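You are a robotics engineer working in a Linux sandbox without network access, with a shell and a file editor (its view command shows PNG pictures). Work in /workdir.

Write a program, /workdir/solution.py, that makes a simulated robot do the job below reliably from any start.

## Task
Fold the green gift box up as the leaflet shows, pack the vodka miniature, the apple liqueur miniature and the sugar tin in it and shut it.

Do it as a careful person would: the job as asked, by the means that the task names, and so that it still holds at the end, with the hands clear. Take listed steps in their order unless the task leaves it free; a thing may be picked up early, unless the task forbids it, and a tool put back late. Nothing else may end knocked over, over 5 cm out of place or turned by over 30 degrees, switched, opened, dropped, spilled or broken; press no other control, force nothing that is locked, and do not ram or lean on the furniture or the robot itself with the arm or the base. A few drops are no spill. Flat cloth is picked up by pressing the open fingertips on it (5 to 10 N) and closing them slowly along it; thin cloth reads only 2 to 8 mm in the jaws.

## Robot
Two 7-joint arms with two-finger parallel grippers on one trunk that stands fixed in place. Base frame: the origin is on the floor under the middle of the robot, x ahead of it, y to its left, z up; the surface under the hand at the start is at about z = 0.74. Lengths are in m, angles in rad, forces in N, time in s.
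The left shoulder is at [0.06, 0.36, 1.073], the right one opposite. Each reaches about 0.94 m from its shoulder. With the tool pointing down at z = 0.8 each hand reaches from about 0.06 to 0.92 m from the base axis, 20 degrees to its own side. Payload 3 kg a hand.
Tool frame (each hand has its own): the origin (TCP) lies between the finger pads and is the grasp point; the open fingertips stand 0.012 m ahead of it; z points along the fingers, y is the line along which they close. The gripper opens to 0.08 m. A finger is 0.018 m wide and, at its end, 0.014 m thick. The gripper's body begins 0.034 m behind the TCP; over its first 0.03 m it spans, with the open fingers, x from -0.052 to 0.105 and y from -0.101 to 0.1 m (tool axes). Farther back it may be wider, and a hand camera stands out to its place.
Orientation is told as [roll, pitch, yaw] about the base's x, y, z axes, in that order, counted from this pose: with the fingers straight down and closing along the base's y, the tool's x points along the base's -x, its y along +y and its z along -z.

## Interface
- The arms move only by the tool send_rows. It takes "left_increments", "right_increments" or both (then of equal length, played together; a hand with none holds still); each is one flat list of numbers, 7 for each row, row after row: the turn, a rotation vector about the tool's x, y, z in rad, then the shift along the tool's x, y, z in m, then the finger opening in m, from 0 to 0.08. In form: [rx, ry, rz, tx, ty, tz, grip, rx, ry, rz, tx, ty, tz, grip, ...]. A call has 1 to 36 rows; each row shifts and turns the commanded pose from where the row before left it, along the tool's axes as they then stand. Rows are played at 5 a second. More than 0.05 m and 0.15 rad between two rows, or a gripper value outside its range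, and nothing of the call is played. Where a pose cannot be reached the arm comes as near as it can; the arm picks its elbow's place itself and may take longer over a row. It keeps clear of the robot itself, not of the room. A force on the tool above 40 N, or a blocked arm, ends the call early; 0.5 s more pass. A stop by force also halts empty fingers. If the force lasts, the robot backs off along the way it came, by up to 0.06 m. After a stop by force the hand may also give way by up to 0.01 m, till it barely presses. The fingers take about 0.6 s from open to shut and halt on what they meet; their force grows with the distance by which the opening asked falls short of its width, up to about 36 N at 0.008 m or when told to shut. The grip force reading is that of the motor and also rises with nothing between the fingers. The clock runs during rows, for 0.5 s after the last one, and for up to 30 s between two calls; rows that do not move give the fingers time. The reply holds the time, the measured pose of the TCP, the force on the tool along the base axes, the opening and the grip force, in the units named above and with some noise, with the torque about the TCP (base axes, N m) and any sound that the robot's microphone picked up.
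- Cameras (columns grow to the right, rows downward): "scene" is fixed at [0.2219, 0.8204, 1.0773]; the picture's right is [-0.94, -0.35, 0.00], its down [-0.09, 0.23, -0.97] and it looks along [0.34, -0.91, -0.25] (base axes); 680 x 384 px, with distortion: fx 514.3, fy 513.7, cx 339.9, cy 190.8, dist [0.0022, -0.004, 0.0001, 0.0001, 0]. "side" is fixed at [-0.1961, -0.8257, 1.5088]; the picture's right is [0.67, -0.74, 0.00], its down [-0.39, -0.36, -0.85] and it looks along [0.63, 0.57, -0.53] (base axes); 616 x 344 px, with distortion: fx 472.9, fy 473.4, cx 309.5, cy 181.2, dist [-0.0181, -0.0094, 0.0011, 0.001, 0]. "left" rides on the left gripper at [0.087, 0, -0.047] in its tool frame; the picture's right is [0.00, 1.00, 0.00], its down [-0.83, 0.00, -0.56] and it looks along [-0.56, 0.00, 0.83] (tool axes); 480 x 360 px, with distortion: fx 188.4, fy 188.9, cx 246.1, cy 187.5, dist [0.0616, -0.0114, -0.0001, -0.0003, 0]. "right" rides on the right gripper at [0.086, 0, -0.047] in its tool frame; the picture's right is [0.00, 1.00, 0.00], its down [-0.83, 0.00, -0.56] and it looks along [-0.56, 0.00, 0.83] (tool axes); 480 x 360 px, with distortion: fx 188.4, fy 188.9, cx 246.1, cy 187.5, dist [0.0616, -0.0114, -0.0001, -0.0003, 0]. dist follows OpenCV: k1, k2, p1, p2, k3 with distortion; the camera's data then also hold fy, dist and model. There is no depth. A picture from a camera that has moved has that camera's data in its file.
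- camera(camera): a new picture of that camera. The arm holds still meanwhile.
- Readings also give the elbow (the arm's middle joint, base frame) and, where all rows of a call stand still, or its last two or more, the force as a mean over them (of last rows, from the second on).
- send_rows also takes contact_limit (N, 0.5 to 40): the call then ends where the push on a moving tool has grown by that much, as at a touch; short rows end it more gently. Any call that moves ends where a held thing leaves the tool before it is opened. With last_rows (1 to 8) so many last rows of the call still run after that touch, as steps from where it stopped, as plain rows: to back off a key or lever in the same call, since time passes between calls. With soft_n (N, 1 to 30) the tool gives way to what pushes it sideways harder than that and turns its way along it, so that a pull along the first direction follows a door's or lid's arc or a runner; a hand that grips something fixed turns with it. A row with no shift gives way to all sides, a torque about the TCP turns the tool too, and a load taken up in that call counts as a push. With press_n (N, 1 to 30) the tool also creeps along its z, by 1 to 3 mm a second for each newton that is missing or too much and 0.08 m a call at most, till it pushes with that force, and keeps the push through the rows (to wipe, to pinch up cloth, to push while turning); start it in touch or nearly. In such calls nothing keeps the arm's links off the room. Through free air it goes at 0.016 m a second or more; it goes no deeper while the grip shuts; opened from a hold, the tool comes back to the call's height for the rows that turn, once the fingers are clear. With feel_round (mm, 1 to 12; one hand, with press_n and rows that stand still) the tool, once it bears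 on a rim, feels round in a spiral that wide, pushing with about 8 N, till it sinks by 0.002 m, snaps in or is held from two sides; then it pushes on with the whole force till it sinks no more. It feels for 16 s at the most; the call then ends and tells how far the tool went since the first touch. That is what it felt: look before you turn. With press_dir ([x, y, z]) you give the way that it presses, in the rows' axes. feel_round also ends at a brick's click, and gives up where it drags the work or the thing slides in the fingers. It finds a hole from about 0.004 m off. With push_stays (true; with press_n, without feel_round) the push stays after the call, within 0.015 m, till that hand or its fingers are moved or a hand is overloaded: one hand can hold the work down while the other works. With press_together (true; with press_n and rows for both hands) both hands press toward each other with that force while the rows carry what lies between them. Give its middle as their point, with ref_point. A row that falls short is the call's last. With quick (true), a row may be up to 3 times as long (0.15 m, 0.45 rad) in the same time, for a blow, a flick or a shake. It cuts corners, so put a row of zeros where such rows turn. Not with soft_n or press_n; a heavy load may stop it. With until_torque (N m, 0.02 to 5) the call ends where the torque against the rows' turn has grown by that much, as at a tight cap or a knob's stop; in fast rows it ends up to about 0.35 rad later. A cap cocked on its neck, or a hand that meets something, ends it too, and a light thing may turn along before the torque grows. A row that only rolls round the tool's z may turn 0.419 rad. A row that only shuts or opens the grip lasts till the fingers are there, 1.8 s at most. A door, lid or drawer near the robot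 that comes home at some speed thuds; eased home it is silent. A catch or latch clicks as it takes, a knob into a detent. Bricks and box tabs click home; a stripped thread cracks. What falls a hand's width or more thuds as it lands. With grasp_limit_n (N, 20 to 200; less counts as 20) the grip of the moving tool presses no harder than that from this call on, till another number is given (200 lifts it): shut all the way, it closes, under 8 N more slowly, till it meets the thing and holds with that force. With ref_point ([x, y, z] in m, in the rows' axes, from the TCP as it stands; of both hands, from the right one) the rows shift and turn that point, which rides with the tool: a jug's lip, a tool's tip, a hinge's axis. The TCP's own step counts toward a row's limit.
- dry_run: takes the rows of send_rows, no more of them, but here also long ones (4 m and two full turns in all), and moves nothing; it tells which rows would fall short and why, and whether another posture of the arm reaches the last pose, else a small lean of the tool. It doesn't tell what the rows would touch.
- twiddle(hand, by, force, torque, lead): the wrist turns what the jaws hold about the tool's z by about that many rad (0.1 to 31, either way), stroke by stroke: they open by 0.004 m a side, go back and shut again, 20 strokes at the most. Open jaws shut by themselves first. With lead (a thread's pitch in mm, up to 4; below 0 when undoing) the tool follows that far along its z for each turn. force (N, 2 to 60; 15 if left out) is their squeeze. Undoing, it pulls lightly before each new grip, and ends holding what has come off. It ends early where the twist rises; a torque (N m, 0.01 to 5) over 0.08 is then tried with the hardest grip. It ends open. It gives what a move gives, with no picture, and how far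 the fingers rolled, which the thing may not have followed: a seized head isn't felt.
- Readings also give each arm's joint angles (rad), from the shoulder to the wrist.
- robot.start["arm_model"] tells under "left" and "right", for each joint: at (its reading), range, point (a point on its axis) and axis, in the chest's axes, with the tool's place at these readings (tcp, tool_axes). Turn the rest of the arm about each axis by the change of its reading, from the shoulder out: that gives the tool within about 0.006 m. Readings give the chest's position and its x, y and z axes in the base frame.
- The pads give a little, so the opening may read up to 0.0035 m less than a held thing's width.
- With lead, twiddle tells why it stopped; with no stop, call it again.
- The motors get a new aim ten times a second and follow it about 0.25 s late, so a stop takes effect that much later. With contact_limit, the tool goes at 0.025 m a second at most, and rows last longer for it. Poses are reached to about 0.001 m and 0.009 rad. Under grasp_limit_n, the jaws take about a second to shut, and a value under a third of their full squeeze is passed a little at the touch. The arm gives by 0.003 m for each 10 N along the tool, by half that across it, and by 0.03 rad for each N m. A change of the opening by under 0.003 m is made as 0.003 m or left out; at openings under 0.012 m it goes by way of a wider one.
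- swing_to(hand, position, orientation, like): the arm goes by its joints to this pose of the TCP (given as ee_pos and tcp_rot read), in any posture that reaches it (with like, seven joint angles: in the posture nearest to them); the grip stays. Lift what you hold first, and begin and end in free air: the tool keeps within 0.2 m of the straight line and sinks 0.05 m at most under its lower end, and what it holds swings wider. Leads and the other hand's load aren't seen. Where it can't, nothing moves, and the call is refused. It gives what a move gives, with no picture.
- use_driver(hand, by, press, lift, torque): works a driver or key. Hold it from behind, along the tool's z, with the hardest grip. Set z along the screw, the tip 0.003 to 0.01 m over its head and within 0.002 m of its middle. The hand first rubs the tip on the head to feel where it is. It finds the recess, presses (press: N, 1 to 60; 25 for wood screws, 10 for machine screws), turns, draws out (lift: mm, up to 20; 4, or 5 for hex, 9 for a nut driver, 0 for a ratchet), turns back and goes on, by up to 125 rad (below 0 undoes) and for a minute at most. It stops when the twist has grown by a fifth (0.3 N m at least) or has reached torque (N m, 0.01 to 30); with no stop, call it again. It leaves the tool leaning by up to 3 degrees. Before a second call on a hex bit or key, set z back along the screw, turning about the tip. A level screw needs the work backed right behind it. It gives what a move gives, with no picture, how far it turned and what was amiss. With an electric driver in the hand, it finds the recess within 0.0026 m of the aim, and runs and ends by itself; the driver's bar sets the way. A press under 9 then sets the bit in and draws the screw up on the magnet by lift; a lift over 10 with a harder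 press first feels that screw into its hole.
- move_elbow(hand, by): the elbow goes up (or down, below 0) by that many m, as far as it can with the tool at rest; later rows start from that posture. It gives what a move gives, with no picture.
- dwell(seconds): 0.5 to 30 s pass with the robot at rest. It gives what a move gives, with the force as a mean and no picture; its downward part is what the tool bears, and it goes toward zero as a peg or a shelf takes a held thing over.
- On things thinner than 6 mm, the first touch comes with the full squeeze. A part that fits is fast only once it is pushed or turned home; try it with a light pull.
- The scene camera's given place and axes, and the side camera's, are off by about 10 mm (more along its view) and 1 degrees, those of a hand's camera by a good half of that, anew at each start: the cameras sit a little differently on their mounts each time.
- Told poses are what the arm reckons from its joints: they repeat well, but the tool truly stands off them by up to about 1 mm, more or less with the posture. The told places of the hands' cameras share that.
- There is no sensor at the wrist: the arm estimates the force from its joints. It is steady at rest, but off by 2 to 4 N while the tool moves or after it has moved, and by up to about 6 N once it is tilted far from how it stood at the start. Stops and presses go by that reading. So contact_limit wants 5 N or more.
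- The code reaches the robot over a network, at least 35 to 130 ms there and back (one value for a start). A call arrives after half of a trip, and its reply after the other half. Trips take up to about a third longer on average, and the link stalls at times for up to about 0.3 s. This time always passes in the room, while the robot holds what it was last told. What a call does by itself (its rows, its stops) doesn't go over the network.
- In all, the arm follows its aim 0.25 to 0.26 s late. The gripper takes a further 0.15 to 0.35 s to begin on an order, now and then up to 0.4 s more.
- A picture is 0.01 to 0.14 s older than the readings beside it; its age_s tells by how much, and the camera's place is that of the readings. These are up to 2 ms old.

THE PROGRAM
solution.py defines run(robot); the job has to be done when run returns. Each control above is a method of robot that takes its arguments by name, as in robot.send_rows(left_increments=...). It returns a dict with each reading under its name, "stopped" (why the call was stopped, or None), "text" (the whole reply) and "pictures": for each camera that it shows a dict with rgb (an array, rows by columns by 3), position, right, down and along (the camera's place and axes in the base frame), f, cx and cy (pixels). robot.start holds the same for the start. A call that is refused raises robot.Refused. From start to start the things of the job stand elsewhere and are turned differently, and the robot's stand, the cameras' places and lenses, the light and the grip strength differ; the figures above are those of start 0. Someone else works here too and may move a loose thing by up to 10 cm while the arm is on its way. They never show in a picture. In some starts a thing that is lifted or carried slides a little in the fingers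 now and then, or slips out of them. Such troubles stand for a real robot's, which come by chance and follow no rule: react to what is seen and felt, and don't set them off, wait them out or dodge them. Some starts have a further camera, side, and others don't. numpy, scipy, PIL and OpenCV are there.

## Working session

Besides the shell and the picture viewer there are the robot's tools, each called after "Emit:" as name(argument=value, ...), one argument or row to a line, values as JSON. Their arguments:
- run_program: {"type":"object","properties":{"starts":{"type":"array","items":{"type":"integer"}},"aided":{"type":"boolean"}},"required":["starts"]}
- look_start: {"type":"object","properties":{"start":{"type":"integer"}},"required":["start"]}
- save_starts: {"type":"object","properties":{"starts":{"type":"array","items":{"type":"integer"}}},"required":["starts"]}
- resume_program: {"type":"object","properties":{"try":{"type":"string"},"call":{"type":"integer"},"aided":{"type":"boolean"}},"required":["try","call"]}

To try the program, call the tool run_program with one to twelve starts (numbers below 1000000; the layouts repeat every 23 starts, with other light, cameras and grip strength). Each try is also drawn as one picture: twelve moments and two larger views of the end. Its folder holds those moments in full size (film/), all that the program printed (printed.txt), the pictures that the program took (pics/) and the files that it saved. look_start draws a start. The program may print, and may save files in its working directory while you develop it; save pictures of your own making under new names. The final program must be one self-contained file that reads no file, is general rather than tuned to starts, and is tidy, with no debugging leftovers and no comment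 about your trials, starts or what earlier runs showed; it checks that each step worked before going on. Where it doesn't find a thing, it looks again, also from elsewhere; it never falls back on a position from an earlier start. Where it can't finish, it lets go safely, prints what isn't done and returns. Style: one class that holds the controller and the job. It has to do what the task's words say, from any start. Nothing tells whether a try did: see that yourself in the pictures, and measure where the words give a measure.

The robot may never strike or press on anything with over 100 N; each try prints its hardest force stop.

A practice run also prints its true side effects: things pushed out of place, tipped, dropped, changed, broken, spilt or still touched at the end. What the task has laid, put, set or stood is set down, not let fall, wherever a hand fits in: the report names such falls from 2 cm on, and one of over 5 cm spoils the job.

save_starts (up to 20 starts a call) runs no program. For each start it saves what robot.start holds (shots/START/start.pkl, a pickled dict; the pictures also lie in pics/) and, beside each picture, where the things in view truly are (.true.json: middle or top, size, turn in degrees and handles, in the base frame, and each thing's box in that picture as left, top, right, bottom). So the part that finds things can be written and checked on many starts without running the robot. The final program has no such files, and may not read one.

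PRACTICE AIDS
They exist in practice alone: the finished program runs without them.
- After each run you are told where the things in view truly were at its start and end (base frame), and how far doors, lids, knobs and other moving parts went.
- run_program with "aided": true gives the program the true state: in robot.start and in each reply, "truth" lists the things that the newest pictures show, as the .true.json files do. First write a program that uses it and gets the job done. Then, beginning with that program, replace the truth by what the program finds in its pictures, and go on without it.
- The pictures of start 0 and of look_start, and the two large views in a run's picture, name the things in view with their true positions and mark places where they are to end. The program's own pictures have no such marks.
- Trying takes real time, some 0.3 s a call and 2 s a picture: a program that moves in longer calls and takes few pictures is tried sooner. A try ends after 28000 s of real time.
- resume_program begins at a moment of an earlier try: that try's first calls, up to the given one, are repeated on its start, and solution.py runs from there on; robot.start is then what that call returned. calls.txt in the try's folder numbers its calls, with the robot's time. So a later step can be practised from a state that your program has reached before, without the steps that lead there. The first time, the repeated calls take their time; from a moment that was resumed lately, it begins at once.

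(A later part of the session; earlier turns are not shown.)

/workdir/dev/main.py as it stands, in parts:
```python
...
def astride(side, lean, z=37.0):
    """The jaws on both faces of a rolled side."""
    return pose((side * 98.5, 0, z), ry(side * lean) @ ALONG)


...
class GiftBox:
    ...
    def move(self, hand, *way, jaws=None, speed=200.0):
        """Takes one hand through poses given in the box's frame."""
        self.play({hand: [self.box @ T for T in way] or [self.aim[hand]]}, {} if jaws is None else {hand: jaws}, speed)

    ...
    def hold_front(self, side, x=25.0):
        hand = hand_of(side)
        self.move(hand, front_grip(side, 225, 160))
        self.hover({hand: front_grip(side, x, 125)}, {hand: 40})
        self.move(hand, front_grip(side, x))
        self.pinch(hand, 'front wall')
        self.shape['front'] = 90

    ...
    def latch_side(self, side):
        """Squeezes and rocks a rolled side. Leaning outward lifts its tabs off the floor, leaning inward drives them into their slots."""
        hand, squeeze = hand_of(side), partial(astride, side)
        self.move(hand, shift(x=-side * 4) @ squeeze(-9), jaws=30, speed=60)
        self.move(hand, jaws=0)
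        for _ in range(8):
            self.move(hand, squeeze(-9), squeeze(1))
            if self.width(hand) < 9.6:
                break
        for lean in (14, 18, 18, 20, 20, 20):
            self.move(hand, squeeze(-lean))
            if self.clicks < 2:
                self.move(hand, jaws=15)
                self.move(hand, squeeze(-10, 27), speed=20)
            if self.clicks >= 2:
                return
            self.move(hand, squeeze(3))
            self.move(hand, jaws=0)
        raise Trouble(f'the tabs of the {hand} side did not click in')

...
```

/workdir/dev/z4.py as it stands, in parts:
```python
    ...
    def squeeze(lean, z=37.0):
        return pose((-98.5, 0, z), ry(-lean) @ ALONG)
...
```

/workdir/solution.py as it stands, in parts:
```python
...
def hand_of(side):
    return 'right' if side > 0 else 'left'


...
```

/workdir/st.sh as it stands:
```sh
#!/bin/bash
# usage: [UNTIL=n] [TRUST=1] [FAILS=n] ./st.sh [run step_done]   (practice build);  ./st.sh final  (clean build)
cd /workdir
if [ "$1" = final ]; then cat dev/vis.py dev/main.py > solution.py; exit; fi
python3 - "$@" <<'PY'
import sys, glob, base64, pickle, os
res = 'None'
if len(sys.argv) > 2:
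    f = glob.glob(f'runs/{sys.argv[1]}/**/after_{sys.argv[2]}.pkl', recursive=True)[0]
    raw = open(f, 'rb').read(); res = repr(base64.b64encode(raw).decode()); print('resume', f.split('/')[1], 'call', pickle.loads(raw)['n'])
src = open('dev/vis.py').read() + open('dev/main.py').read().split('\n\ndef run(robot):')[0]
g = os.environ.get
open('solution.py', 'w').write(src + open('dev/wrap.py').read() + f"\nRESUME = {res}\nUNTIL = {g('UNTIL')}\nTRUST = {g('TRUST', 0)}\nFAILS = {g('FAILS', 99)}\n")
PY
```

```bash
cd /workdir && for f in $(find runs -name log.txt | xargs grep -l "latch_side" | sort -t/ -k2 -n); do grep -h "latch_side.*heard" $f | sed 's/F=\[[^]]*\]//g' | awk -v r=$(echo $f | cut -d/ -f2) '{print r, $0}'; done | grep -v "w=12\.[0-9]" | cut -c1-160; for f in $(find runs -name log.txt | xargs grep -l "latch_side"); do grep -h "latch_side.*heard" $f; done | wc -l
```

```text
061_start22 #189 close_right_side/roll_side/latch_side l [-118   23   36] w=3.0  r [99  0 37] w=9.5   heard: click, click
061_start22 #226 close_left_side/roll_side/latch_side l [-99   0  37] w=9.5  r [ 71 -62  51] w=3.0   heard: click, click
064_start20 #242 close_right_side/roll_side/latch_side l [-116   24   38] w=2.9  r [98  0 79] w=0.0   heard: click, click
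064_start20 #284 close_left_side/roll_side/latch_side l [-98   0  79] w=0.0  r [ 71 -62  51] w=2.9   heard: click, click
069_start0 #226 close_right_side/roll_side/latch_side l [-118   23   38] w=2.7  r [98  0 80] w=0.0   heard: click, click
069_start0 #269 close_left_side/roll_side/latch_side l [-99   0  79] w=0.0  r [ 70 -62  51] w=2.7   heard: click, click
069_start10 #210 close_right_side/roll_side/latch_side l [-118   24   38] w=2.9  r [98  0 79] w=0.0   heard: click, click
069_start10 #253 close_left_side/roll_side/latch_side l [-98   0  79] w=0.0  r [ 70 -62  51] w=2.9   heard: click, click
069_start20 #251 close_right_side/roll_side/latch_side l [-118   24   38] w=2.9  r [99  1 79] w=0.0   heard: click, click
069_start20 #294 close_left_side/roll_side/latch_side l [-98   0  79] w=0.0  r [ 70 -62  51] w=2.9   heard: click, click
069_start21 #187 close_right_side/roll_side/latch_side l [-117   24   36] w=2.9  r [100   0  38] w=11.2   heard: click, click
069_start21 #226 close_left_side/roll_side/latch_side l [-99   0  38] w=11.2  r [ 70 -62  51] w=2.9   heard: click, click
069_start22 #170 close_right_side/roll_side/latch_side l [-118   23   37] w=3.0  r [99  0 38] w=11.4   heard: click, click
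069_start22 #209 close_left_side/roll_side/latch_side l [-99   1  38] w=11.4  r [ 70 -62  51] w=3.0   heard: click, click
069_start3 #266 close_right_side/roll_side/latch_side l [-119   24   38] w=3.0  r [99  0 38] w=11.1   heard: click, click
069_start3 #305 close_left_side/roll_side/latch_side l [-99   0  38] w=11.1  r [ 71 -62  53] w=2.7   heard: click, click
069_start5 #173 close_right_side/roll_side/latch_side l [-117   24   38] w=2.8  r [98  0 79] w=0.0   heard: click, click
069_start5 #243 close_left_side/roll_side/latch_side l [-98   0  78] w=0.0  r [ 70 -62  51] w=2.8   heard: click, click
070_start1 #192 close_right_side/roll_side/latch_side l [-117   24   38] w=2.9  r [98  0 79] w=0.0   heard: click, click
070_start1 #235 close_left_side/roll_side/latch_side l [-98   0  79] w=0.0  r [ 70 -62  51] w=2.9   heard: click, click
070_start11 #248 close_right_side/roll_side/latch_side l [-118   22   36] w=2.9  r [99  1 78] w=0.0   heard: click, click
070_start11 #291 close_left_side/roll_side/latch_side l [-98   0  78] w=0.0  r [ 70 -62  51] w=2.9   heard: click, click
070_start17 #188 close_right_side/roll_side/latch_side l [-113   24   38] w=2.9  r [98  0 79] w=0.0   heard: click, click
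070_start17 #231 close_left_side/roll_side/latch_side l [-98   0  79] w=0.0  r [ 70 -62  51] w=2.9   heard: click, click
070_start2 #174 close_right_side/roll_side/latch_side l [-119   24   38] w=2.7  r [98  0 37] w=11.3   heard: click, click
070_start2 #213 close_left_side/roll_side/latch_side l [-99   0  38] w=11.3  r [ 70 -63  51] w=2.7   heard: click, click
070_start21 #186 close_right_side/roll_side/latch_side l [-118   24   37] w=2.9  r [100   0  38] w=11.0   heard: click, click
070_start21 #225 close_left_side/roll_side/latch_side l [-99   0  38] w=11.0  r [ 70 -61  51] w=2.9   heard: click, click
070_start4 #182 close_right_side/roll_side/latch_side l [-118   24   38] w=2.9  r [98  0 79] w=0.0   heard: click, click
070_start6 #184 close_right_side/roll_side/latch_side l [-117   26   38] w=2.9  r [98  0 78] w=0.0   heard: click, click
070_start6 #237 close_left_side/roll_side/latch_side l [-98   1  79] w=0.0  r [ 70 -61  51] w=2.9   heard: click, click
074_start106 #179 close_right_side/roll_side/latch_side l [-117   23   36] w=2.7  r [100   1  38] w=15.0   heard: click, click
122_start540 #230 latch_side l [-118.   19.   37.] w=2.7  r [98. -1. 38.] w=14.3   heard: click, click
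92
```

```bash
cd /workdir && python3 - <<'E'
s=open('dev/main.py').read()
old="""            self.move(hand, squeeze(-lean))
            if self.clicks < 2:
                self.move(hand, jaws=15)
                self.move(hand, squeeze(-10, 27), speed=20)
"""
new="""            self.move(hand, squeeze(-lean))
            self.move(hand, jaws=15)
            if self.clicks < 2:
                self.move(hand, squeeze(-10, 29), speed=20)
"""
assert old in s
s=s.replace(old,new)
old="""        hand = hand_of(side)
        self.move(hand, jaws=15)
        self.move(hand, astride(side, 0), astride(side, 0, 30), speed=20)
"""
assert old in s
s=s.replace(old,"""        hand = hand_of(side)
        self.move(hand, astride(side, 0), astride(side, 0, 30), speed=20)
""")
open('dev/main.py','w').write(s)
E
diff dev/main_v14.py dev/main.py; ./st.sh 115_start540 5 && cat dev/l7.py >> solution.py && python3 -c "import solution"
```

```text
571,572c571,573
<         for _ in range(4):
<             self.move(hand, squeeze(-14))
---
>         for lean in (14, 18, 18, 20, 20, 20):
>             self.move(hand, squeeze(-lean))
>             self.move(hand, jaws=15)
574d574
<                 self.move(hand, jaws=15)
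578c578
<             self.move(hand, squeeze(-5))
---
>             self.move(hand, squeeze(3))
585d584
<         self.move(hand, jaws=15)
resume 115_start540 call 168
```

Emit:
resume_program(
  try="114_start540",
  call=201,
  aided=true,
)

```text
start 540: the program ran to its end; ended at 504 s after 46 calls; force stops 0; side effects: gift box left back ear is still touched; picture: runs/123_start540/film.png
truly, at the start (base frame, m): green gift box middle [0.403, 0.173, 0.741], turned -111.0 degrees; vodka miniature middle [0.317, -0.129, 0.75], turned -10.0 degrees; green gift box inside top [0.406, 0.172, 0.743], turned -111.0 degrees; apple liqueur miniature middle [0.438, -0.104, 0.75], turned -62.0 degrees; sugar tin middle [0.524, 0.457, 0.749], turned 175.0 degrees; green gift box right lid wing middle [0.534, -0.001, 0.741], turned to 0.0 degrees (shut 90.0, open 0.0); green gift box right back ear middle [0.442, 0.021, 0.741], turned to 0.0 degrees (shut 90.0, open 0.0); green gift box lid middle [0.575, 0.107, 0.741], turned to -0.0 degrees (shut 90.0, open 0.0); green gift box tuck flap middle [0.656, 0.075, 0.741], turned to -0.0 degrees (shut 90.0, open 0.0); green gift box back wall middle [0.489, 0.14, 0.741], turned to -0.0 degrees (shut 90.0, open 0.0); green gift box right outer wall middle [0.354, 0.047, 0.741], turned to 0.0 degrees (shut 90.0, open 0.0); green gift box right wall top middle [0.341, 0.015, 0.741], turned to 0.0 degrees (shut 90.0, open 0.0); green gift box left front ear middle [0.363, 0.325, 0.741], turned to -0.0 degrees (shut 90.0, open 0.0); green gift box right inner wall middle [0.329, -0.017, 0.741], turned to 0.0 degrees (shut 90.0, open 0.0); green gift box left wall top middle [0.464, 0.332, 0.741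], turned to 0.0 degrees (shut 90.0, open 0.0); green gift box left outer wall middle [0.451, 0.299, 0.741], turned to 0.0 degrees (shut 90.0, open 0.0)
truly, at the end (base frame, m): green gift box middle [0.396, 0.198, 0.741], turned -92.0 degrees; vodka miniature middle [0.317, -0.129, 0.75], turned -10.0 degrees; green gift box inside top [0.4, 0.197, 0.743], turned -92.0 degrees; apple liqueur miniature middle [0.438, -0.104, 0.75], turned -62.0 degrees; sugar tin middle [0.507, 0.544, 0.749], turned 174.0 degrees; green gift box left back ear middle [0.436, 0.308, 0.771], turned to 64.7 degrees (shut 90.0, open 0.0); green gift box left outer wall middle [0.401, 0.333, 0.742], turned to 0.8 degrees (shut 90.0, open 0.0); green gift box left front ear middle [0.365, 0.302, 0.772], turned to 83.8 degrees (shut 90.0, open 0.0); green gift box left wall top middle [0.402, 0.367, 0.742], turned to 0.0 degrees (shut 90.0, open 0.0); green gift box right lid wing middle [0.452, 0.08, 0.865], turned to -1.5 degrees (shut 90.0, open 0.0); green gift box left inner wall middle [0.404, 0.402, 0.743], turned to -0.0 degrees (shut 90.0, open 0.0); green gift box left lid wing middle [0.46, 0.311, 0.865], turned to 1.3 degrees (shut 90.0, open 0.0); green gift box right wall top middle [0.392, 0.098, 0.805], turned to 87.8 degrees (shut 90.0, open 0.0); green gift box right outer wall middle [0.392, 0.094, 0.773], turned to 89.7 degrees (shut 90.0, open 0.0); green gift box back wall middle [0.457, 0.195, 0.773], turned to 91.2 degrees (shut 90.0, open 0.0); green gift box right inner wall middle [0.392, 0.101, 0.774], turned to 91.6 degrees (shut 90.0, open 0.0)
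truly, parts that move: green gift box right lid wing turns from 90 (shut) to 0 (open) degrees: 0 at the start, -1.5 to 0 on the way, -1.5 at the end; green gift box right back ear turns from 90 (shut) to 0 (open) degrees: 0 at the start, 0 to 0 on the way, 0 at the end; green gift box lid turns from 90 (shut) to 0 (open) degrees: -0 at the start, -1.2 to -0 on the way, -1.2 at the end; green gift box tuck flap turns from 90 (shut) to 0 (open) degrees: -0 at the start, -0 to -0 on the way, -0 at the end; green gift box back wall turns from 90 (shut) to 0 (open) degrees: -0 at the start, -0 to 91.3 on the way, 91.2 at the end; green gift box right outer wall turns from 90 (shut) to 0 (open) degrees: 0 at the start, 0 to 90.4 on the way, 89.7 at the end; green gift box right wall top turns from 90 (shut) to 0 (open) degrees: 0 at the start, 0 to 88.8 on the way, 87.8 at the end; green gift box left front ear turns from 90 (shut) to 0 (open) degrees: -0 at the start, -0 to 84.8 on the way, 83.8 at the end
```

```bash
cd /workdir && cp dev/solution_v14.py solution.py; cat $(find runs/123_start540 -name log.txt) | cut -c1-150 | sed "s/, 'rfe.*}//"
```

```text
at [-117.8   18.4   37. ] [94.5  0.  37.7] [0.2, -0.2, 5.2] [0.2, 1.9, 0.7] 29.8 [0.047, 0.979, 0.976, 1.944, -1.077, 1.031, 1.672]
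#202 latch_side l [-118.   18.   37.] w=2.7 F=[0 0 5] r [94.  0. 38.] w=29.8 F=[-2  0  1] 
   TRUE  {'ro': 88.7, 'rt': 78.6, 'ri': 84.1 tilt 0 [-1.1 -1. ] 0.3
#204 latch_side l [-120.   19.   37.] w=2.7 F=[-3  1  6] r [96. -0. 37.] w=10.9 F=[ 2 -3  4] 
   TRUE  {'ro': 90.4, 'rt': 67.3, 'ri': 112.6, 'B': 91.2 tilt 0 [-4.1 -0.1] 0.2
#206 latch_side l [-118.   19.   37.] w=2.7 F=[0 1 5] r [98. -1. 38.] w=8.8 F=[ 0 -3  4] 
   TRUE  {'ro': 90.4, 'rt': 59.6, 'ri': 120.0, 'B': 91.2 tilt 0 [-2.1 -1. ] 0.2
#208 latch_side l [-118.   19.   37.] w=2.7 F=[-1  0  5] r [98. -1. 38.] w=12.2 F=[-1 -1  5] 
   TRUE  {'ro': 90.4, 'rt': 64.9, 'ri': 114.9, 'B': 91.3 tilt 0 [-2.1 -1. ] 0.2
#210 latch_side l [-118.   19.   37.] w=2.7 F=[0 0 4] r [98. -0. 37.] w=15.3 F=[-1  0 -1] 
   TRUE  {'ro': 90.0, 'rt': 66.9, 'ri': 111.7, 'B': 91.3, 'F': 88.9 tilt 0 [-1.1  0. ] 0.5
#212 latch_side l [-118.   18.   37.] w=2.7 F=[0 0 4] r [98. -0. 33.] w=15.5 F=[-1 -2  9] 
   TRUE  {'ro': 89.8, 'rt': 69.7, 'ri': 107.9, 'F': 88.9 tilt 0 [-1.1  0. ] 0.6
#214 latch_side l [-118.   18.   37.] w=2.7 F=[ 0 -1  4] r [98. -1. 37.] w=15.3 F=[-1 -1 -1] 
   TRUE  {'ro': 89.6, 'rt': 68.0, 'ri': 105.4, 'F': 88.9 tilt 0 [-1.1  0. ] 0.8
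#216 latch_side l [-118.   19.   37.] w=2.7 F=[-1  1  5] r [99. -0. 37.] w=9.5 F=[-1 -4  0] 
   TRUE  {'ro': 89.8, 'rt': 73.5, 'ri': 106.6, 'F': 88.3 tilt 0 [-1.1  0. ] 0.7
#218 latch_side l [-119.   19.   36.] w=2.9 F=[-1  1  4] r [98. -0. 39.] w=13.2 F=[-1 -2  2] 
   TRUE  {'ro': 90.4, 'rt': 78.6, 'ri': 101.7, 'F': 88.3 tilt 1 [-1.1  0. ] 0.7
#220 latch_side l [-118.   19.   37.] w=2.7 F=[0 1 6] r [98.  0. 38.] w=14.9 F=[-2  0  2] 
   TRUE  {'ro': 90.4, 'rt': 75.1, 'ri': 105.1, 'F': 88.3 tilt 0 [-1.1  0. ] 0.8
#222 latch_side l [-118.   19.   37.] w=2.7 F=[0 0 6] r [98. -1. 33.] w=13.7 F=[ 1  1 12] 
   TRUE  {'ro': 89.8, 'rt': 75.4, 'ri': 103.7, 'F': 88.3 tilt 0 [-1.1  0. ] 0.8
#224 latch_side l [-118.   19.   37.] w=2.7 F=[0 1 6] r [99.  0. 37.] w=16.0 F=[-1  0  0] 
   TRUE  {'ro': 89.7, 'rt': 75.5, 'ri': 103.7, 'F': 88.3 tilt 0 [-1.1  0. ] 0.8
#226 latch_side l [-118.   19.   37.] w=2.7 F=[0 0 6] r [99. -0. 37.] w=9.5 F=[-2 -1  2] 
   TRUE  {'ro': 89.8, 'rt': 76.3, 'ri': 104.0, 'F': 88.3 tilt 0 [-1.1  0. ] 0.7
#228 latch_side l [-119.   19.   36.] w=2.7 F=[-1  1  5] r [97. -1. 39.] w=13.4 F=[-2 -2  3]  heard: click, click
   TRUE  {'ro': 90.4, 'rt': 79.9, 'ri': 100.4, 'F': 88.3 tilt 1 [-2.1 -0. ] 0.5
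#230 latch_side l [-118.   19.   37.] w=2.7 F=[0 0 6] r [98. -1. 38.] w=14.3 F=[ 1 -2  1] 
   TRUE  {'ro': 90.4, 'rt': 77.8, 'ri': 102.5, 'F': 88.3 tilt 0 [-1.1  0. ] 0.5
#232 seat_side l [-118.6   18.8   36.7] w=2.7 F=[0 1 6] r [98.2 -0.  33.1] w=14.9 F=[ 2 -2 10] 
   TRUE  {'ro': 90.1, 'rt': 75.8, 'ri': 103.3, 'F': 88.3 tilt 0 [-2.1 -0. ] 0.7
#234 seat_side l [-118.6   18.8   36.7] w=2.7 F=[0 1 5] r [97.5  0.5 32.7] w=14.9 F=[ 1  0 18] 
   TRUE  {'ro': 90.4, 'rt': 76.3, 'ri': 102.9, 'F': 88.3 tilt 0 [-2.1 -0. ] 0.7
#236 seat_side l [-118.6   18.8   36.7] w=2.7 F=[-1  1  6] r [97.3  0.4 32.3] w=14.9 F=[ 2 -1 20] 
   TRUE  {'ro': 90.4, 'rt': 80.2, 'ri': 100.1, 'F': 88.3 tilt 0 [-2.1 -0. ] 0.7
#238 seat_side l [-118.6   18.7   36.7] w=2.7 F=[-1  1  6] r [96.7  0.3 31.4] w=14.9 F=[ 3 -2 26] 
   TRUE  {'ro': 90.4, 'rt': 88.8, 'ri': 91.6, 'F': 88.3 tilt 0 [-2.1 -0. ] 0.7
#240 seat_side l [-118.7   18.7   36.7] w=2.7 F=[0 1 6] r [98.7 -0.1 37.4] w=14.9 F=[ 0 -1  0] 
   TRUE  {'ro': 90.0, 'rt': 87.8, 'ri': 91.6, 'F': 88.3 tilt 0 [-2.1 -0. ] 0.7
#242 seat_side/let_go l [-118.7   18.7   36.7] w=2.7 F=[0 0 6] r [98.6 -0.3 37. ] w=39.9 F=[ 1  0 -1] 
   TRUE  {'ro': 89.9, 'rt': 87.8, 'ri': 91.6, 'F': 88.3 tilt 0 [-2.1 -0. ] 0.7
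#244 seat_side/let_go l [-118.7   18.7   36.7] w=2.7 F=[0 0 6] r [ 98.1  -0.7 102.4] w=39.9 F=[ 0  0 -1] 
   TRUE  {'ro': 89.8, 'rt': 87.8, 'ri': 91.6, 'F': 88.3 tilt 0 [-2.1 -0. ] 0.7
#246 seat_side l [-118.7   18.6   36.7] w=2.7 F=[-1  0  6] r [158.2  -0.5 141.9] w=39.9 F=[-3  0  1] 
   TRUE  {'ro': 89.7, 'rt': 87.8, 'ri': 91.6, 'B': 91.2 tilt 0 [-2.1 -0. ] 0.8
```

```bash
cd /workdir && ./st.sh final && python3 -c "import solution" && cp solution.py dev/solution_v15.py && cp dev/main.py dev/main_v15.py && md5sum solution.py && sed -n '/def latch_side/,/def roll_right_side/p' solution.py
```

```text
63f28db8edf773e018da0835632d4e54  solution.py
    def latch_side(self, side):
        """Squeezes and rocks a rolled side. Leaning outward lifts its tabs off the floor, leaning inward drives them into their slots."""
        hand, squeeze = hand_of(side), partial(astride, side)
        self.move(hand, shift(x=-side * 4) @ squeeze(-9), jaws=30, speed=60)
        self.move(hand, jaws=0)
        for _ in range(8):
            self.move(hand, squeeze(-9), squeeze(1))
            if self.width(hand) < 9.6:
                break
        for lean in (14, 18, 18, 20, 20, 20):
            self.move(hand, squeeze(-lean))
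            self.move(hand, jaws=15)
            if self.clicks < 2:
                self.move(hand, squeeze(-10, 29), speed=20)
            if self.clicks >= 2:
                return
            self.move(hand, squeeze(3))
            self.move(hand, jaws=0)
        raise Trouble(f'the tabs of the {hand} side did not click in')

    def seat_side(self, side):
        """Presses the palm on a latched side, harder each time, until it has sunk home or bears a firm push."""
        hand = hand_of(side)
        self.move(hand, astride(side, 0), astride(side, 0, 30), speed=20)
        proud = self.measured(hand)[2, 3]
        for depth in (7, 9, 11, 13):
            self.move(hand, astride(side, 0, proud - TABLE - depth), speed=15)
            if self.measured(hand)[2, 3] < proud - 1.4 or self.state[hand + '_ft_force'][2] > 23:
                break
        self.move(hand, astride(side, 0))
        self.let_go(hand, 40, 65)
        self.move(hand, shift(x=side * 60) @ astride(side, 0, 142))

    def roll_right_side(self):
```

Emit:
run_program(
  starts=[540,543,544,545,546,547,548,549,550,551,563,586],
)

```text
start 540: the program ran to its end; ended at 1007 s after 464 calls; force stops 0; side effects: none; picture: runs/124_start540/film.png
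truly, at the start (base frame, m): green gift box middle [0.403, 0.173, 0.741], turned -111.0 degrees; vodka miniature middle [0.317, -0.129, 0.75], turned -10.0 degrees; green gift box inside top [0.406, 0.172, 0.743], turned -111.0 degrees; apple liqueur miniature middle [0.438, -0.104, 0.75], turned -62.0 degrees; sugar tin middle [0.524, 0.457, 0.749], turned 175.0 degrees; green gift box right lid wing middle [0.534, -0.001, 0.741], turned to 0.0 degrees (shut 90.0, open 0.0); green gift box right back ear middle [0.442, 0.021, 0.741], turned to 0.0 degrees (shut 90.0, open 0.0); green gift box lid middle [0.575, 0.107, 0.741], turned to -0.0 degrees (shut 90.0, open 0.0); green gift box tuck flap middle [0.656, 0.075, 0.741], turned to -0.0 degrees (shut 90.0, open 0.0); green gift box back wall middle [0.489, 0.14, 0.741], turned to -0.0 degrees (shut 90.0, open 0.0); green gift box right outer wall middle [0.354, 0.047, 0.741], turned to 0.0 degrees (shut 90.0, open 0.0); green gift box right wall top middle [0.341, 0.015, 0.741], turned to 0.0 degrees (shut 90.0, open 0.0); green gift box left front ear middle [0.363, 0.325, 0.741], turned to -0.0 degrees (shut 90.0, open 0.0); green gift box right inner wall middle [0.329, -0.017, 0.741], turned to 0.0 degrees (shut 90.0, open 0.0); green gift box left wall top middle [0.464, 0.332, 0.741], turned to 0.0 degrees (shut 90.0, open 0.0); green gift box left outer wall middle [0.451, 0.299, 0.741], turned to 0.0 degrees (shut 90.0, open 0.0)
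truly, at the end (base frame, m): green gift box middle [0.403, 0.198, 0.741], turned -90.0 degrees; vodka miniature middle [0.401, 0.249, 0.753], turned -91.0 degrees; green gift box inside top [0.407, 0.198, 0.743], turned -90.0 degrees; apple liqueur miniature middle [0.403, 0.15, 0.753], turned -91.0 degrees; sugar tin middle [0.403, 0.195, 0.752], turned 174.0 degrees; green gift box left wall top middle [0.402, 0.298, 0.804], turned to 91.4 degrees (shut 90.0, open 0.0); green gift box left outer wall middle [0.402, 0.301, 0.773], turned to 89.6 degrees (shut 90.0, open 0.0); green gift box left lid wing middle [0.403, 0.29, 0.779], turned to 90.6 degrees (shut 90.0, open 0.0); green gift box left front ear middle [0.368, 0.298, 0.772], turned to 89.5 degrees (shut 90.0, open 0.0); green gift box left inner wall middle [0.402, 0.294, 0.773], turned to 87.9 degrees (shut 90.0, open 0.0); green gift box left back ear middle [0.436, 0.298, 0.771], turned to 89.6 degrees (shut 90.0, open 0.0); green gift box lid middle [0.403, 0.198, 0.802], turned to 91.0 degrees (shut 90.0, open 0.0); green gift box right wall top middle [0.403, 0.098, 0.805], turned to 87.8 degrees (shut 90.0, open 0.0); green gift box tuck flap middle [0.344, 0.198, 0.772], turned to 88.6 degrees (shut 90.0, open 0.0); green gift box front wall middle [0.341, 0.198, 0.773], turned to 89.2 degrees (shut 90.0, open 0.0); green gift box back wall middle [0.463, 0.198, 0.773], turned to 91.2 degrees (shut 90.0, open 0.0)
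truly, parts that move: green gift box right lid wing turns from 90 (shut) to 0 (open) degrees: 0 at the start, -2.5 to 149.4 on the way, 89.1 at the end; green gift box right back ear turns from 90 (shut) to 0 (open) degrees: 0 at the start, -0.4 to 145.7 on the way, 89.5 at the end; green gift box lid turns from 90 (shut) to 0 (open) degrees: -0 at the start, -4.9 to 91 on the way, 91 at the end; green gift box tuck flap turns from 90 (shut) to 0 (open) degrees: -0 at the start, -1.4 to 112.2 on the way, 88.6 at the end; green gift box back wall turns from 90 (shut) to 0 (open) degrees: -0 at the start, -0 to 91.7 on the way, 91.2 at the end; green gift box right outer wall turns from 90 (shut) to 0 (open) degrees: 0 at the start, 0 to 90.4 on the way, 89.6 at the end; green gift box right wall top turns from 90 (shut) to 0 (open) degrees: 0 at the start, -0.1 to 88.9 on the way, 87.8 at the end; green gift box left front ear turns from 90 (shut) to 0 (open) degrees: -0 at the start, -28.1 to 145.5 on the way, 89.5 at the end
The box is folded, packed and shut.

start 543: the program ran to its end; ended at 930 s after 458 calls; force stops 0; side effects: none; picture: runs/124_start543/film.png
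truly, at the start (base frame, m): green gift box middle [0.471, -0.009, 0.741], turned -106.0 degrees; vodka miniature middle [0.424, -0.32, 0.75], turned -60.0 degrees; green gift box inside top [0.475, -0.01, 0.743], turned -106.0 degrees; apple liqueur miniature middle [0.605, -0.276, 0.75], turned 131.0 degrees; sugar tin middle [0.47, 0.304, 0.749], turned -93.0 degrees; green gift box left inner wall middle [0.529, 0.187, 0.741], turned to 0.0 degrees (shut 90.0, open 0.0); green gift box right back ear middle [0.523, -0.157, 0.741], turned to 0.0 degrees (shut 90.0, open 0.0); green gift box left wall top middle [0.52, 0.154, 0.741], turned to 0.0 degrees (shut 90.0, open 0.0); green gift box right lid wing middle [0.617, -0.172, 0.741], turned to 0.0 degrees (shut 90.0, open 0.0); green gift box left outer wall middle [0.51, 0.121, 0.741], turned to 0.0 degrees (shut 90.0, open 0.0); green gift box left back ear middle [0.596, 0.088, 0.741], turned to 0.0 degrees (shut 90.0, open 0.0); green gift box right inner wall middle [0.414, -0.204, 0.741], turned to 0.0 degrees (shut 90.0, open 0.0); green gift box right wall top middle [0.423, -0.171, 0.741], turned to 0.0 degrees (shut 90.0, open 0.0); green gift box right outer wall middle [0.433, -0.138, 0.741], turned to 0.0 degrees (shut 90.0, open 0.0); green gift box left front ear middle [0.42, 0.14, 0.741], turned to -0.0 degrees (shut 90.0, open 0.0); green gift box left lid wing middle [0.682, 0.05, 0.741], turned to 0.0 degrees (shut 90.0, open 0.0)
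truly, at the end (base frame, m): green gift box middle [0.475, 0.007, 0.741], turned -87.0 degrees; vodka miniature middle [0.475, 0.057, 0.753], turned -90.0 degrees; green gift box inside top [0.479, 0.007, 0.743], turned -87.0 degrees; apple liqueur miniature middle [0.48, -0.041, 0.753], turned 93.0 degrees; sugar tin middle [0.476, 0.005, 0.752], turned -90.0 degrees; green gift box left wall top middle [0.47, 0.107, 0.805], turned to 89.2 degrees (shut 90.0, open 0.0); green gift box left outer wall middle [0.47, 0.11, 0.773], turned to 89.6 degrees (shut 90.0, open 0.0); green gift box left lid wing middle [0.471, 0.099, 0.779], turned to 90.4 degrees (shut 90.0, open 0.0); green gift box left front ear middle [0.436, 0.105, 0.772], turned to 89.5 degrees (shut 90.0, open 0.0); green gift box left inner wall middle [0.47, 0.103, 0.774], turned to 90.1 degrees (shut 90.0, open 0.0); green gift box left back ear middle [0.504, 0.109, 0.771], turned to 89.6 degrees (shut 90.0, open 0.0); green gift box lid middle [0.476, 0.007, 0.802], turned to 91.1 degrees (shut 90.0, open 0.0); green gift box right wall top middle [0.48, -0.093, 0.805], turned to 89.5 degrees (shut 90.0, open 0.0); green gift box tuck flap middle [0.416, 0.004, 0.772], turned to 88.5 degrees (shut 90.0, open 0.0); green gift box front wall middle [0.413, 0.004, 0.773], turned to 89.3 degrees (shut 90.0, open 0.0); green gift box back wall middle [0.536, 0.01, 0.773], turned to 91.1 degrees (shut 90.0, open 0.0)
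truly, parts that move: green gift box left inner wall turns from 90 (shut) to 0 (open) degrees: 0 at the start, 0 to 111.8 on the way, 90.1 at the end; green gift box right back ear turns from 90 (shut) to 0 (open) degrees: 0 at the start, 0 to 147 on the way, 89.5 at the end; green gift box left wall top turns from 90 (shut) to 0 (open) degrees: 0 at the start, 0 to 99.2 on the way, 89.2 at the end; green gift box right lid wing turns from 90 (shut) to 0 (open) degrees: 0 at the start, 0 to 149.6 on the way, 89.1 at the end; green gift box left outer wall turns from 90 (shut) to 0 (open) degrees: 0 at the start, 0 to 90.4 on the way, 89.6 at the end; green gift box left back ear turns from 90 (shut) to 0 (open) degrees: 0 at the start, 0 to 147.2 on the way, 89.6 at the end; green gift box right inner wall turns from 90 (shut) to 0 (open) degrees: 0 at the start, 0 to 111 on the way, 89.9 at the end; green gift box right wall top turns from 90 (shut) to 0 (open) degrees: 0 at the start, 0 to 99.2 on the way, 89.5 at the end
The box is folded, packed and shut.

start 544: the program ran to its end; ended at 959 s after 456 calls; force stops 0; side effects: none; picture: runs/124_start544/film.png
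truly, at the start (base frame, m): green gift box middle [0.491, 0.072, 0.741], turned -87.0 degrees; vodka miniature middle [0.456, -0.221, 0.75], turned -141.0 degrees; green gift box inside top [0.495, 0.072, 0.743], turned -87.0 degrees; apple liqueur miniature middle [0.648, -0.145, 0.75], turned 180.0 degrees; sugar tin middle [0.75, 0.375, 0.749], turned 60.0 degrees; green gift box left back ear middle [0.575, 0.204, 0.741], turned to 0.0 degrees (shut 90.0, open 0.0); green gift box left outer wall middle [0.483, 0.206, 0.741], turned to 0.0 degrees (shut 90.0, open 0.0); green gift box left wall top middle [0.481, 0.241, 0.741], turned to 0.0 degrees (shut 90.0, open 0.0); green gift box left inner wall middle [0.478, 0.275, 0.741], turned to 0.0 degrees (shut 90.0, open 0.0); green gift box left lid wing middle [0.669, 0.198, 0.741], turned to 0.0 degrees (shut 90.0, open 0.0); green gift box back wall middle [0.584, 0.077, 0.741], turned to -0.0 degrees (shut 90.0, open 0.0); green gift box left front ear middle [0.392, 0.193, 0.741], turned to -0.0 degrees (shut 90.0, open 0.0); green gift box right inner wall middle [0.503, -0.132, 0.741], turned to 0.0 degrees (shut 90.0, open 0.0); green gift box lid middle [0.675, 0.083, 0.741], turned to -0.0 degrees (shut 90.0, open 0.0); green gift box right wall top middle [0.501, -0.098, 0.741], turned to 0.0 degrees (shut 90.0, open 0.0); green gift box right outer wall middle [0.499, -0.063, 0.741], turned to 0.0 degrees (shut 90.0, open 0.0)
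truly, at the end (base frame, m): green gift box middle [0.48, 0.107, 0.741], turned -89.0 degrees; vodka miniature middle [0.478, 0.156, 0.753], turned -89.0 degrees; green gift box inside top [0.484, 0.107, 0.743], turned -89.0 degrees; apple liqueur miniature middle [0.482, 0.059, 0.753], turned 90.0 degrees; sugar tin middle [0.48, 0.105, 0.752], turned 61.0 degrees; green gift box left wall top middle [0.478, 0.207, 0.804], turned to 91.0 degrees (shut 90.0, open 0.0); green gift box left outer wall middle [0.478, 0.21, 0.773], turned to 89.6 degrees (shut 90.0, open 0.0); green gift box left lid wing middle [0.478, 0.198, 0.779], turned to 90.5 degrees (shut 90.0, open 0.0); green gift box left front ear middle [0.443, 0.206, 0.772], turned to 89.5 degrees (shut 90.0, open 0.0); green gift box left inner wall middle [0.478, 0.203, 0.773], turned to 88.4 degrees (shut 90.0, open 0.0); green gift box left back ear middle [0.511, 0.207, 0.771], turned to 89.6 degrees (shut 90.0, open 0.0); green gift box right wall top middle [0.481, 0.006, 0.805], turned to 89.0 degrees (shut 90.0, open 0.0); green gift box lid middle [0.48, 0.107, 0.802], turned to 91.0 degrees (shut 90.0, open 0.0); green gift box tuck flap middle [0.421, 0.106, 0.772], turned to 88.6 degrees (shut 90.0, open 0.0); green gift box front wall middle [0.418, 0.106, 0.773], turned to 89.2 degrees (shut 90.0, open 0.0); green gift box back wall middle [0.54, 0.108, 0.773], turned to 91.2 degrees (shut 90.0, open 0.0)
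truly, parts that move: green gift box left back ear turns from 90 (shut) to 0 (open) degrees: 0 at the start, 0 to 146.4 on the way, 89.6 at the end; green gift box left outer wall turns from 90 (shut) to 0 (open) degrees: 0 at the start, 0 to 90.4 on the way, 89.6 at the end; green gift box left wall top turns from 90 (shut) to 0 (open) degrees: 0 at the start, 0 to 99.2 on the way, 91 at the end; green gift box left inner wall turns from 90 (shut) to 0 (open) degrees: 0 at the start, 0 to 116.6 on the way, 88.4 at the end; green gift box left lid wing turns from 90 (shut) to 0 (open) degrees: 0 at the start, 0 to 153.1 on the way, 90.5 at the end; green gift box back wall turns from 90 (shut) to 0 (open) degrees: -0 at the start, -0 to 92 on the way, 91.2 at the end; green gift box left front ear turns from 90 (shut) to 0 (open) degrees: -0 at the start, -27.9 to 144.9 on the way, 89.5 at the end; green gift box right inner wall turns from 90 (shut) to 0 (open) degrees: 0 at the start, 0 to 114 on the way, 90.4 at the end
The box is folded, packed and shut.

start 545: the program ran to its end; ended at 954 s after 457 calls; force stops 0; side effects: none; picture: runs/124_start545/film.png
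truly, at the start (base frame, m): green gift box middle [0.479, 0.112, 0.741], turned -75.0 degrees; vodka miniature middle [0.741, -0.074, 0.75], turned -29.0 degrees; green gift box inside top [0.482, 0.113, 0.743], turned -75.0 degrees; apple liqueur miniature middle [0.506, -0.212, 0.75], turned -107.0 degrees; sugar tin middle [0.622, 0.403, 0.749], turned 28.0 degrees; green gift box left inner wall middle [0.426, 0.309, 0.741], turned to 0.0 degrees (shut 90.0, open 0.0); green gift box left wall top middle [0.435, 0.276, 0.741], turned to 0.0 degrees (shut 90.0, open 0.0); green gift box left outer wall middle [0.444, 0.243, 0.741], turned to 0.0 degrees (shut 90.0, open 0.0); green gift box left back ear middle [0.535, 0.259, 0.741], turned to 0.0 degrees (shut 90.0, open 0.0); green gift box left front ear middle [0.357, 0.212, 0.741], turned to -0.0 degrees (shut 90.0, open 0.0); green gift box right inner wall middle [0.531, -0.085, 0.741], turned to 0.0 degrees (shut 90.0, open 0.0); green gift box right wall top middle [0.522, -0.052, 0.741], turned to 0.0 degrees (shut 90.0, open 0.0); green gift box left lid wing middle [0.628, 0.271, 0.741], turned to 0.0 degrees (shut 90.0, open 0.0); green gift box right outer wall middle [0.513, -0.018, 0.741], turned to 0.0 degrees (shut 90.0, open 0.0); green gift box right front ear middle [0.422, -0.035, 0.741], turned to -0.0 degrees (shut 90.0, open 0.0); green gift box back wall middle [0.569, 0.136, 0.741], turned to -0.0 degrees (shut 90.0, open 0.0)
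truly, at the end (base frame, m): green gift box middle [0.479, 0.099, 0.741], turned -87.0 degrees; vodka miniature middle [0.477, 0.15, 0.753], turned -87.0 degrees; green gift box inside top [0.483, 0.1, 0.743], turned -87.0 degrees; apple liqueur miniature middle [0.482, 0.052, 0.753], turned -86.0 degrees; sugar tin middle [0.48, 0.098, 0.752], turned 30.0 degrees; green gift box left wall top middle [0.474, 0.2, 0.805], turned to 88.9 degrees (shut 90.0, open 0.0); green gift box left outer wall middle [0.474, 0.203, 0.773], turned to 89.6 degrees (shut 90.0, open 0.0); green gift box left lid wing middle [0.475, 0.191, 0.779], turned to 89.9 degrees (shut 90.0, open 0.0); green gift box left inner wall middle [0.474, 0.196, 0.774], turned to 90.5 degrees (shut 90.0, open 0.0); green gift box left front ear middle [0.44, 0.198, 0.772], turned to 89.5 degrees (shut 90.0, open 0.0); green gift box left back ear middle [0.507, 0.201, 0.771], turned to 89.6 degrees (shut 90.0, open 0.0); green gift box lid middle [0.479, 0.1, 0.802], turned to 91.0 degrees (shut 90.0, open 0.0); green gift box right wall top middle [0.484, -0.001, 0.805], turned to 89.1 degrees (shut 90.0, open 0.0); green gift box tuck flap middle [0.42, 0.096, 0.772], turned to 88.6 degrees (shut 90.0, open 0.0); green gift box front wall middle [0.417, 0.096, 0.773], turned to 89.2 degrees (shut 90.0, open 0.0); green gift box back wall middle [0.54, 0.103, 0.773], turned to 91.2 degrees (shut 90.0, open 0.0)
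truly, parts that move: green gift box left inner wall turns from 90 (shut) to 0 (open) degrees: 0 at the start, 0 to 113.7 on the way, 90.5 at the end; green gift box left wall top turns from 90 (shut) to 0 (open) degrees: 0 at the start, 0 to 99.2 on the way, 88.9 at the end; green gift box left outer wall turns from 90 (shut) to 0 (open) degrees: 0 at the start, 0 to 90.4 on the way, 89.6 at the end; green gift box left back ear turns from 90 (shut) to 0 (open) degrees: 0 at the start, 0 to 147.5 on the way, 89.6 at the end; green gift box left front ear turns from 90 (shut) to 0 (open) degrees: -0 at the start, -29 to 144.3 on the way, 89.5 at the end; green gift box right inner wall turns from 90 (shut) to 0 (open) degrees: 0 at the start, 0 to 112 on the way, 90.3 at the end; green gift box right wall top turns from 90 (shut) to 0 (open) degrees: 0 at the start, 0 to 99.4 on the way, 89.1 at the end; green gift box left lid wing turns from 90 (shut) to 0 (open) degrees: 0 at the start, 0 to 152.2 on the way, 89.9 at the end
The box is folded, packed and shut.

start 546: the program ran to its end; ended at 981 s after 459 calls; force stops 0; side effects: none; picture: runs/124_start546/film.png
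truly, at the start (base frame, m): green gift box middle [0.382, 0.106, 0.741], turned -65.0 degrees; vodka miniature middle [0.371, -0.211, 0.75], turned -124.0 degrees; green gift box inside top [0.386, 0.107, 0.743], turned -65.0 degrees; apple liqueur miniature middle [0.575, -0.121, 0.75], turned -34.0 degrees; sugar tin middle [0.7, 0.385, 0.749], turned 151.0 degrees; green gift box left back ear middle [0.411, 0.26, 0.741], turned to 0.0 degrees (shut 90.0, open 0.0); green gift box left lid wing middle [0.5, 0.289, 0.741], turned to 0.0 degrees (shut 90.0, open 0.0); green gift box left wall top middle [0.309, 0.259, 0.741], turned to 0.0 degrees (shut 90.0, open 0.0); green gift box left outer wall middle [0.324, 0.228, 0.741], turned to 0.0 degrees (shut 90.0, open 0.0); green gift box left inner wall middle [0.295, 0.29, 0.741], turned to 0.0 degrees (shut 90.0, open 0.0); green gift box lid middle [0.549, 0.185, 0.741], turned to -0.0 degrees (shut 90.0, open 0.0); green gift box back wall middle [0.466, 0.146, 0.741], turned to -0.0 degrees (shut 90.0, open 0.0); green gift box tuck flap middle [0.628, 0.222, 0.741], turned to -0.0 degrees (shut 90.0, open 0.0); gift box leaflet middle [0.844, 0.096, 0.873], turned -81.0 degrees; green gift box left front ear middle [0.245, 0.181, 0.741], turned to -0.0 degrees (shut 90.0, open 0.0); green gift box right inner wall middle [0.47, -0.079, 0.741], turned to 0.0 degrees (shut 90.0, open 0.0)
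truly, at the end (base frame, m): green gift box middle [0.431, 0.105, 0.741], turned -84.0 degrees; vodka miniature middle [0.426, 0.154, 0.753], turned -84.0 degrees; green gift box inside top [0.435, 0.105, 0.743], turned -84.0 degrees; apple liqueur miniature middle [0.438, 0.057, 0.753], turned -81.0 degrees; sugar tin middle [0.432, 0.102, 0.752], turned 158.0 degrees; green gift box left wall top middle [0.42, 0.205, 0.805], turned to 88.4 degrees (shut 90.0, open 0.0); green gift box left outer wall middle [0.42, 0.208, 0.773], turned to 89.6 degrees (shut 90.0, open 0.0); green gift box left lid wing middle [0.421, 0.197, 0.779], turned to 89.8 degrees (shut 90.0, open 0.0); green gift box left inner wall middle [0.421, 0.201, 0.774], turned to 91.0 degrees (shut 90.0, open 0.0); green gift box left front ear middle [0.386, 0.201, 0.772], turned to 89.5 degrees (shut 90.0, open 0.0); green gift box left back ear middle [0.454, 0.208, 0.771], turned to 89.6 degrees (shut 90.0, open 0.0); green gift box right wall top middle [0.442, 0.005, 0.805], turned to 88.4 degrees (shut 90.0, open 0.0); green gift box lid middle [0.431, 0.105, 0.802], turned to 91.0 degrees (shut 90.0, open 0.0); green gift box tuck flap middle [0.373, 0.099, 0.772], turned to 88.6 degrees (shut 90.0, open 0.0); green gift box front wall middle [0.37, 0.098, 0.773], turned to 89.2 degrees (shut 90.0, open 0.0); green gift box back wall middle [0.492, 0.112, 0.773], turned to 91.2 degrees (shut 90.0, open 0.0)
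truly, parts that move: green gift box left back ear turns from 90 (shut) to 0 (open) degrees: 0 at the start, 0 to 147 on the way, 89.6 at the end; green gift box left lid wing turns from 90 (shut) to 0 (open) degrees: 0 at the start, 0 to 151.8 on the way, 89.8 at the end; green gift box left wall top turns from 90 (shut) to 0 (open) degrees: 0 at the start, 0 to 99.1 on the way, 88.4 at the end; green gift box left outer wall turns from 90 (shut) to 0 (open) degrees: 0 at the start, 0 to 90.4 on the way, 89.6 at the end; green gift box left inner wall turns from 90 (shut) to 0 (open) degrees: 0 at the start, 0 to 113.2 on the way, 91 at the end; green gift box lid turns from 90 (shut) to 0 (open) degrees: -0 at the start, -4.2 to 91 on the way, 91 at the end; green gift box back wall turns from 90 (shut) to 0 (open) degrees: -0 at the start, -0 to 92.6 on the way, 91.2 at the end; green gift box tuck flap turns from 90 (shut) to 0 (open) degrees: -0 at the start, -1.7 to 110.6 on the way, 88.6 at the end
The box is folded, packed and shut.

start 547: the program ran to its end; ended at 942 s after 458 calls; force stops 0; side effects: none; picture: runs/124_start547/film.png
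truly, at the start (base frame, m): green gift box middle [0.527, 0.011, 0.741], turned -107.0 degrees; vodka miniature middle [0.395, -0.251, 0.75], turned 137.0 degrees; green gift box inside top [0.531, 0.009, 0.743], turned -107.0 degrees; apple liqueur miniature middle [0.617, -0.219, 0.75], turned -60.0 degrees; sugar tin middle [0.645, 0.323, 0.749], turned -124.0 degrees; green gift box left wall top middle [0.577, 0.173, 0.741], turned to 0.0 degrees (shut 90.0, open 0.0); green gift box left inner wall middle [0.587, 0.206, 0.741], turned to 0.0 degrees (shut 90.0, open 0.0); green gift box left front ear middle [0.477, 0.159, 0.741], turned to -0.0 degrees (shut 90.0, open 0.0); green gift box left outer wall middle [0.567, 0.14, 0.741], turned to 0.0 degrees (shut 90.0, open 0.0); green gift box right inner wall middle [0.467, -0.185, 0.741], turned to 0.0 degrees (shut 90.0, open 0.0); green gift box right wall top middle [0.477, -0.152, 0.741], turned to 0.0 degrees (shut 90.0, open 0.0); green gift box right outer wall middle [0.487, -0.119, 0.741], turned to 0.0 degrees (shut 90.0, open 0.0); green gift box left back ear middle [0.652, 0.105, 0.741], turned to 0.0 degrees (shut 90.0, open 0.0); green gift box right back ear middle [0.577, -0.138, 0.741], turned to 0.0 degrees (shut 90.0, open 0.0); green gift box front wall middle [0.438, 0.038, 0.741], turned to 0.0 degrees (shut 90.0, open 0.0); green gift box right front ear middle [0.402, -0.084, 0.741], turned to -0.0 degrees (shut 90.0, open 0.0)
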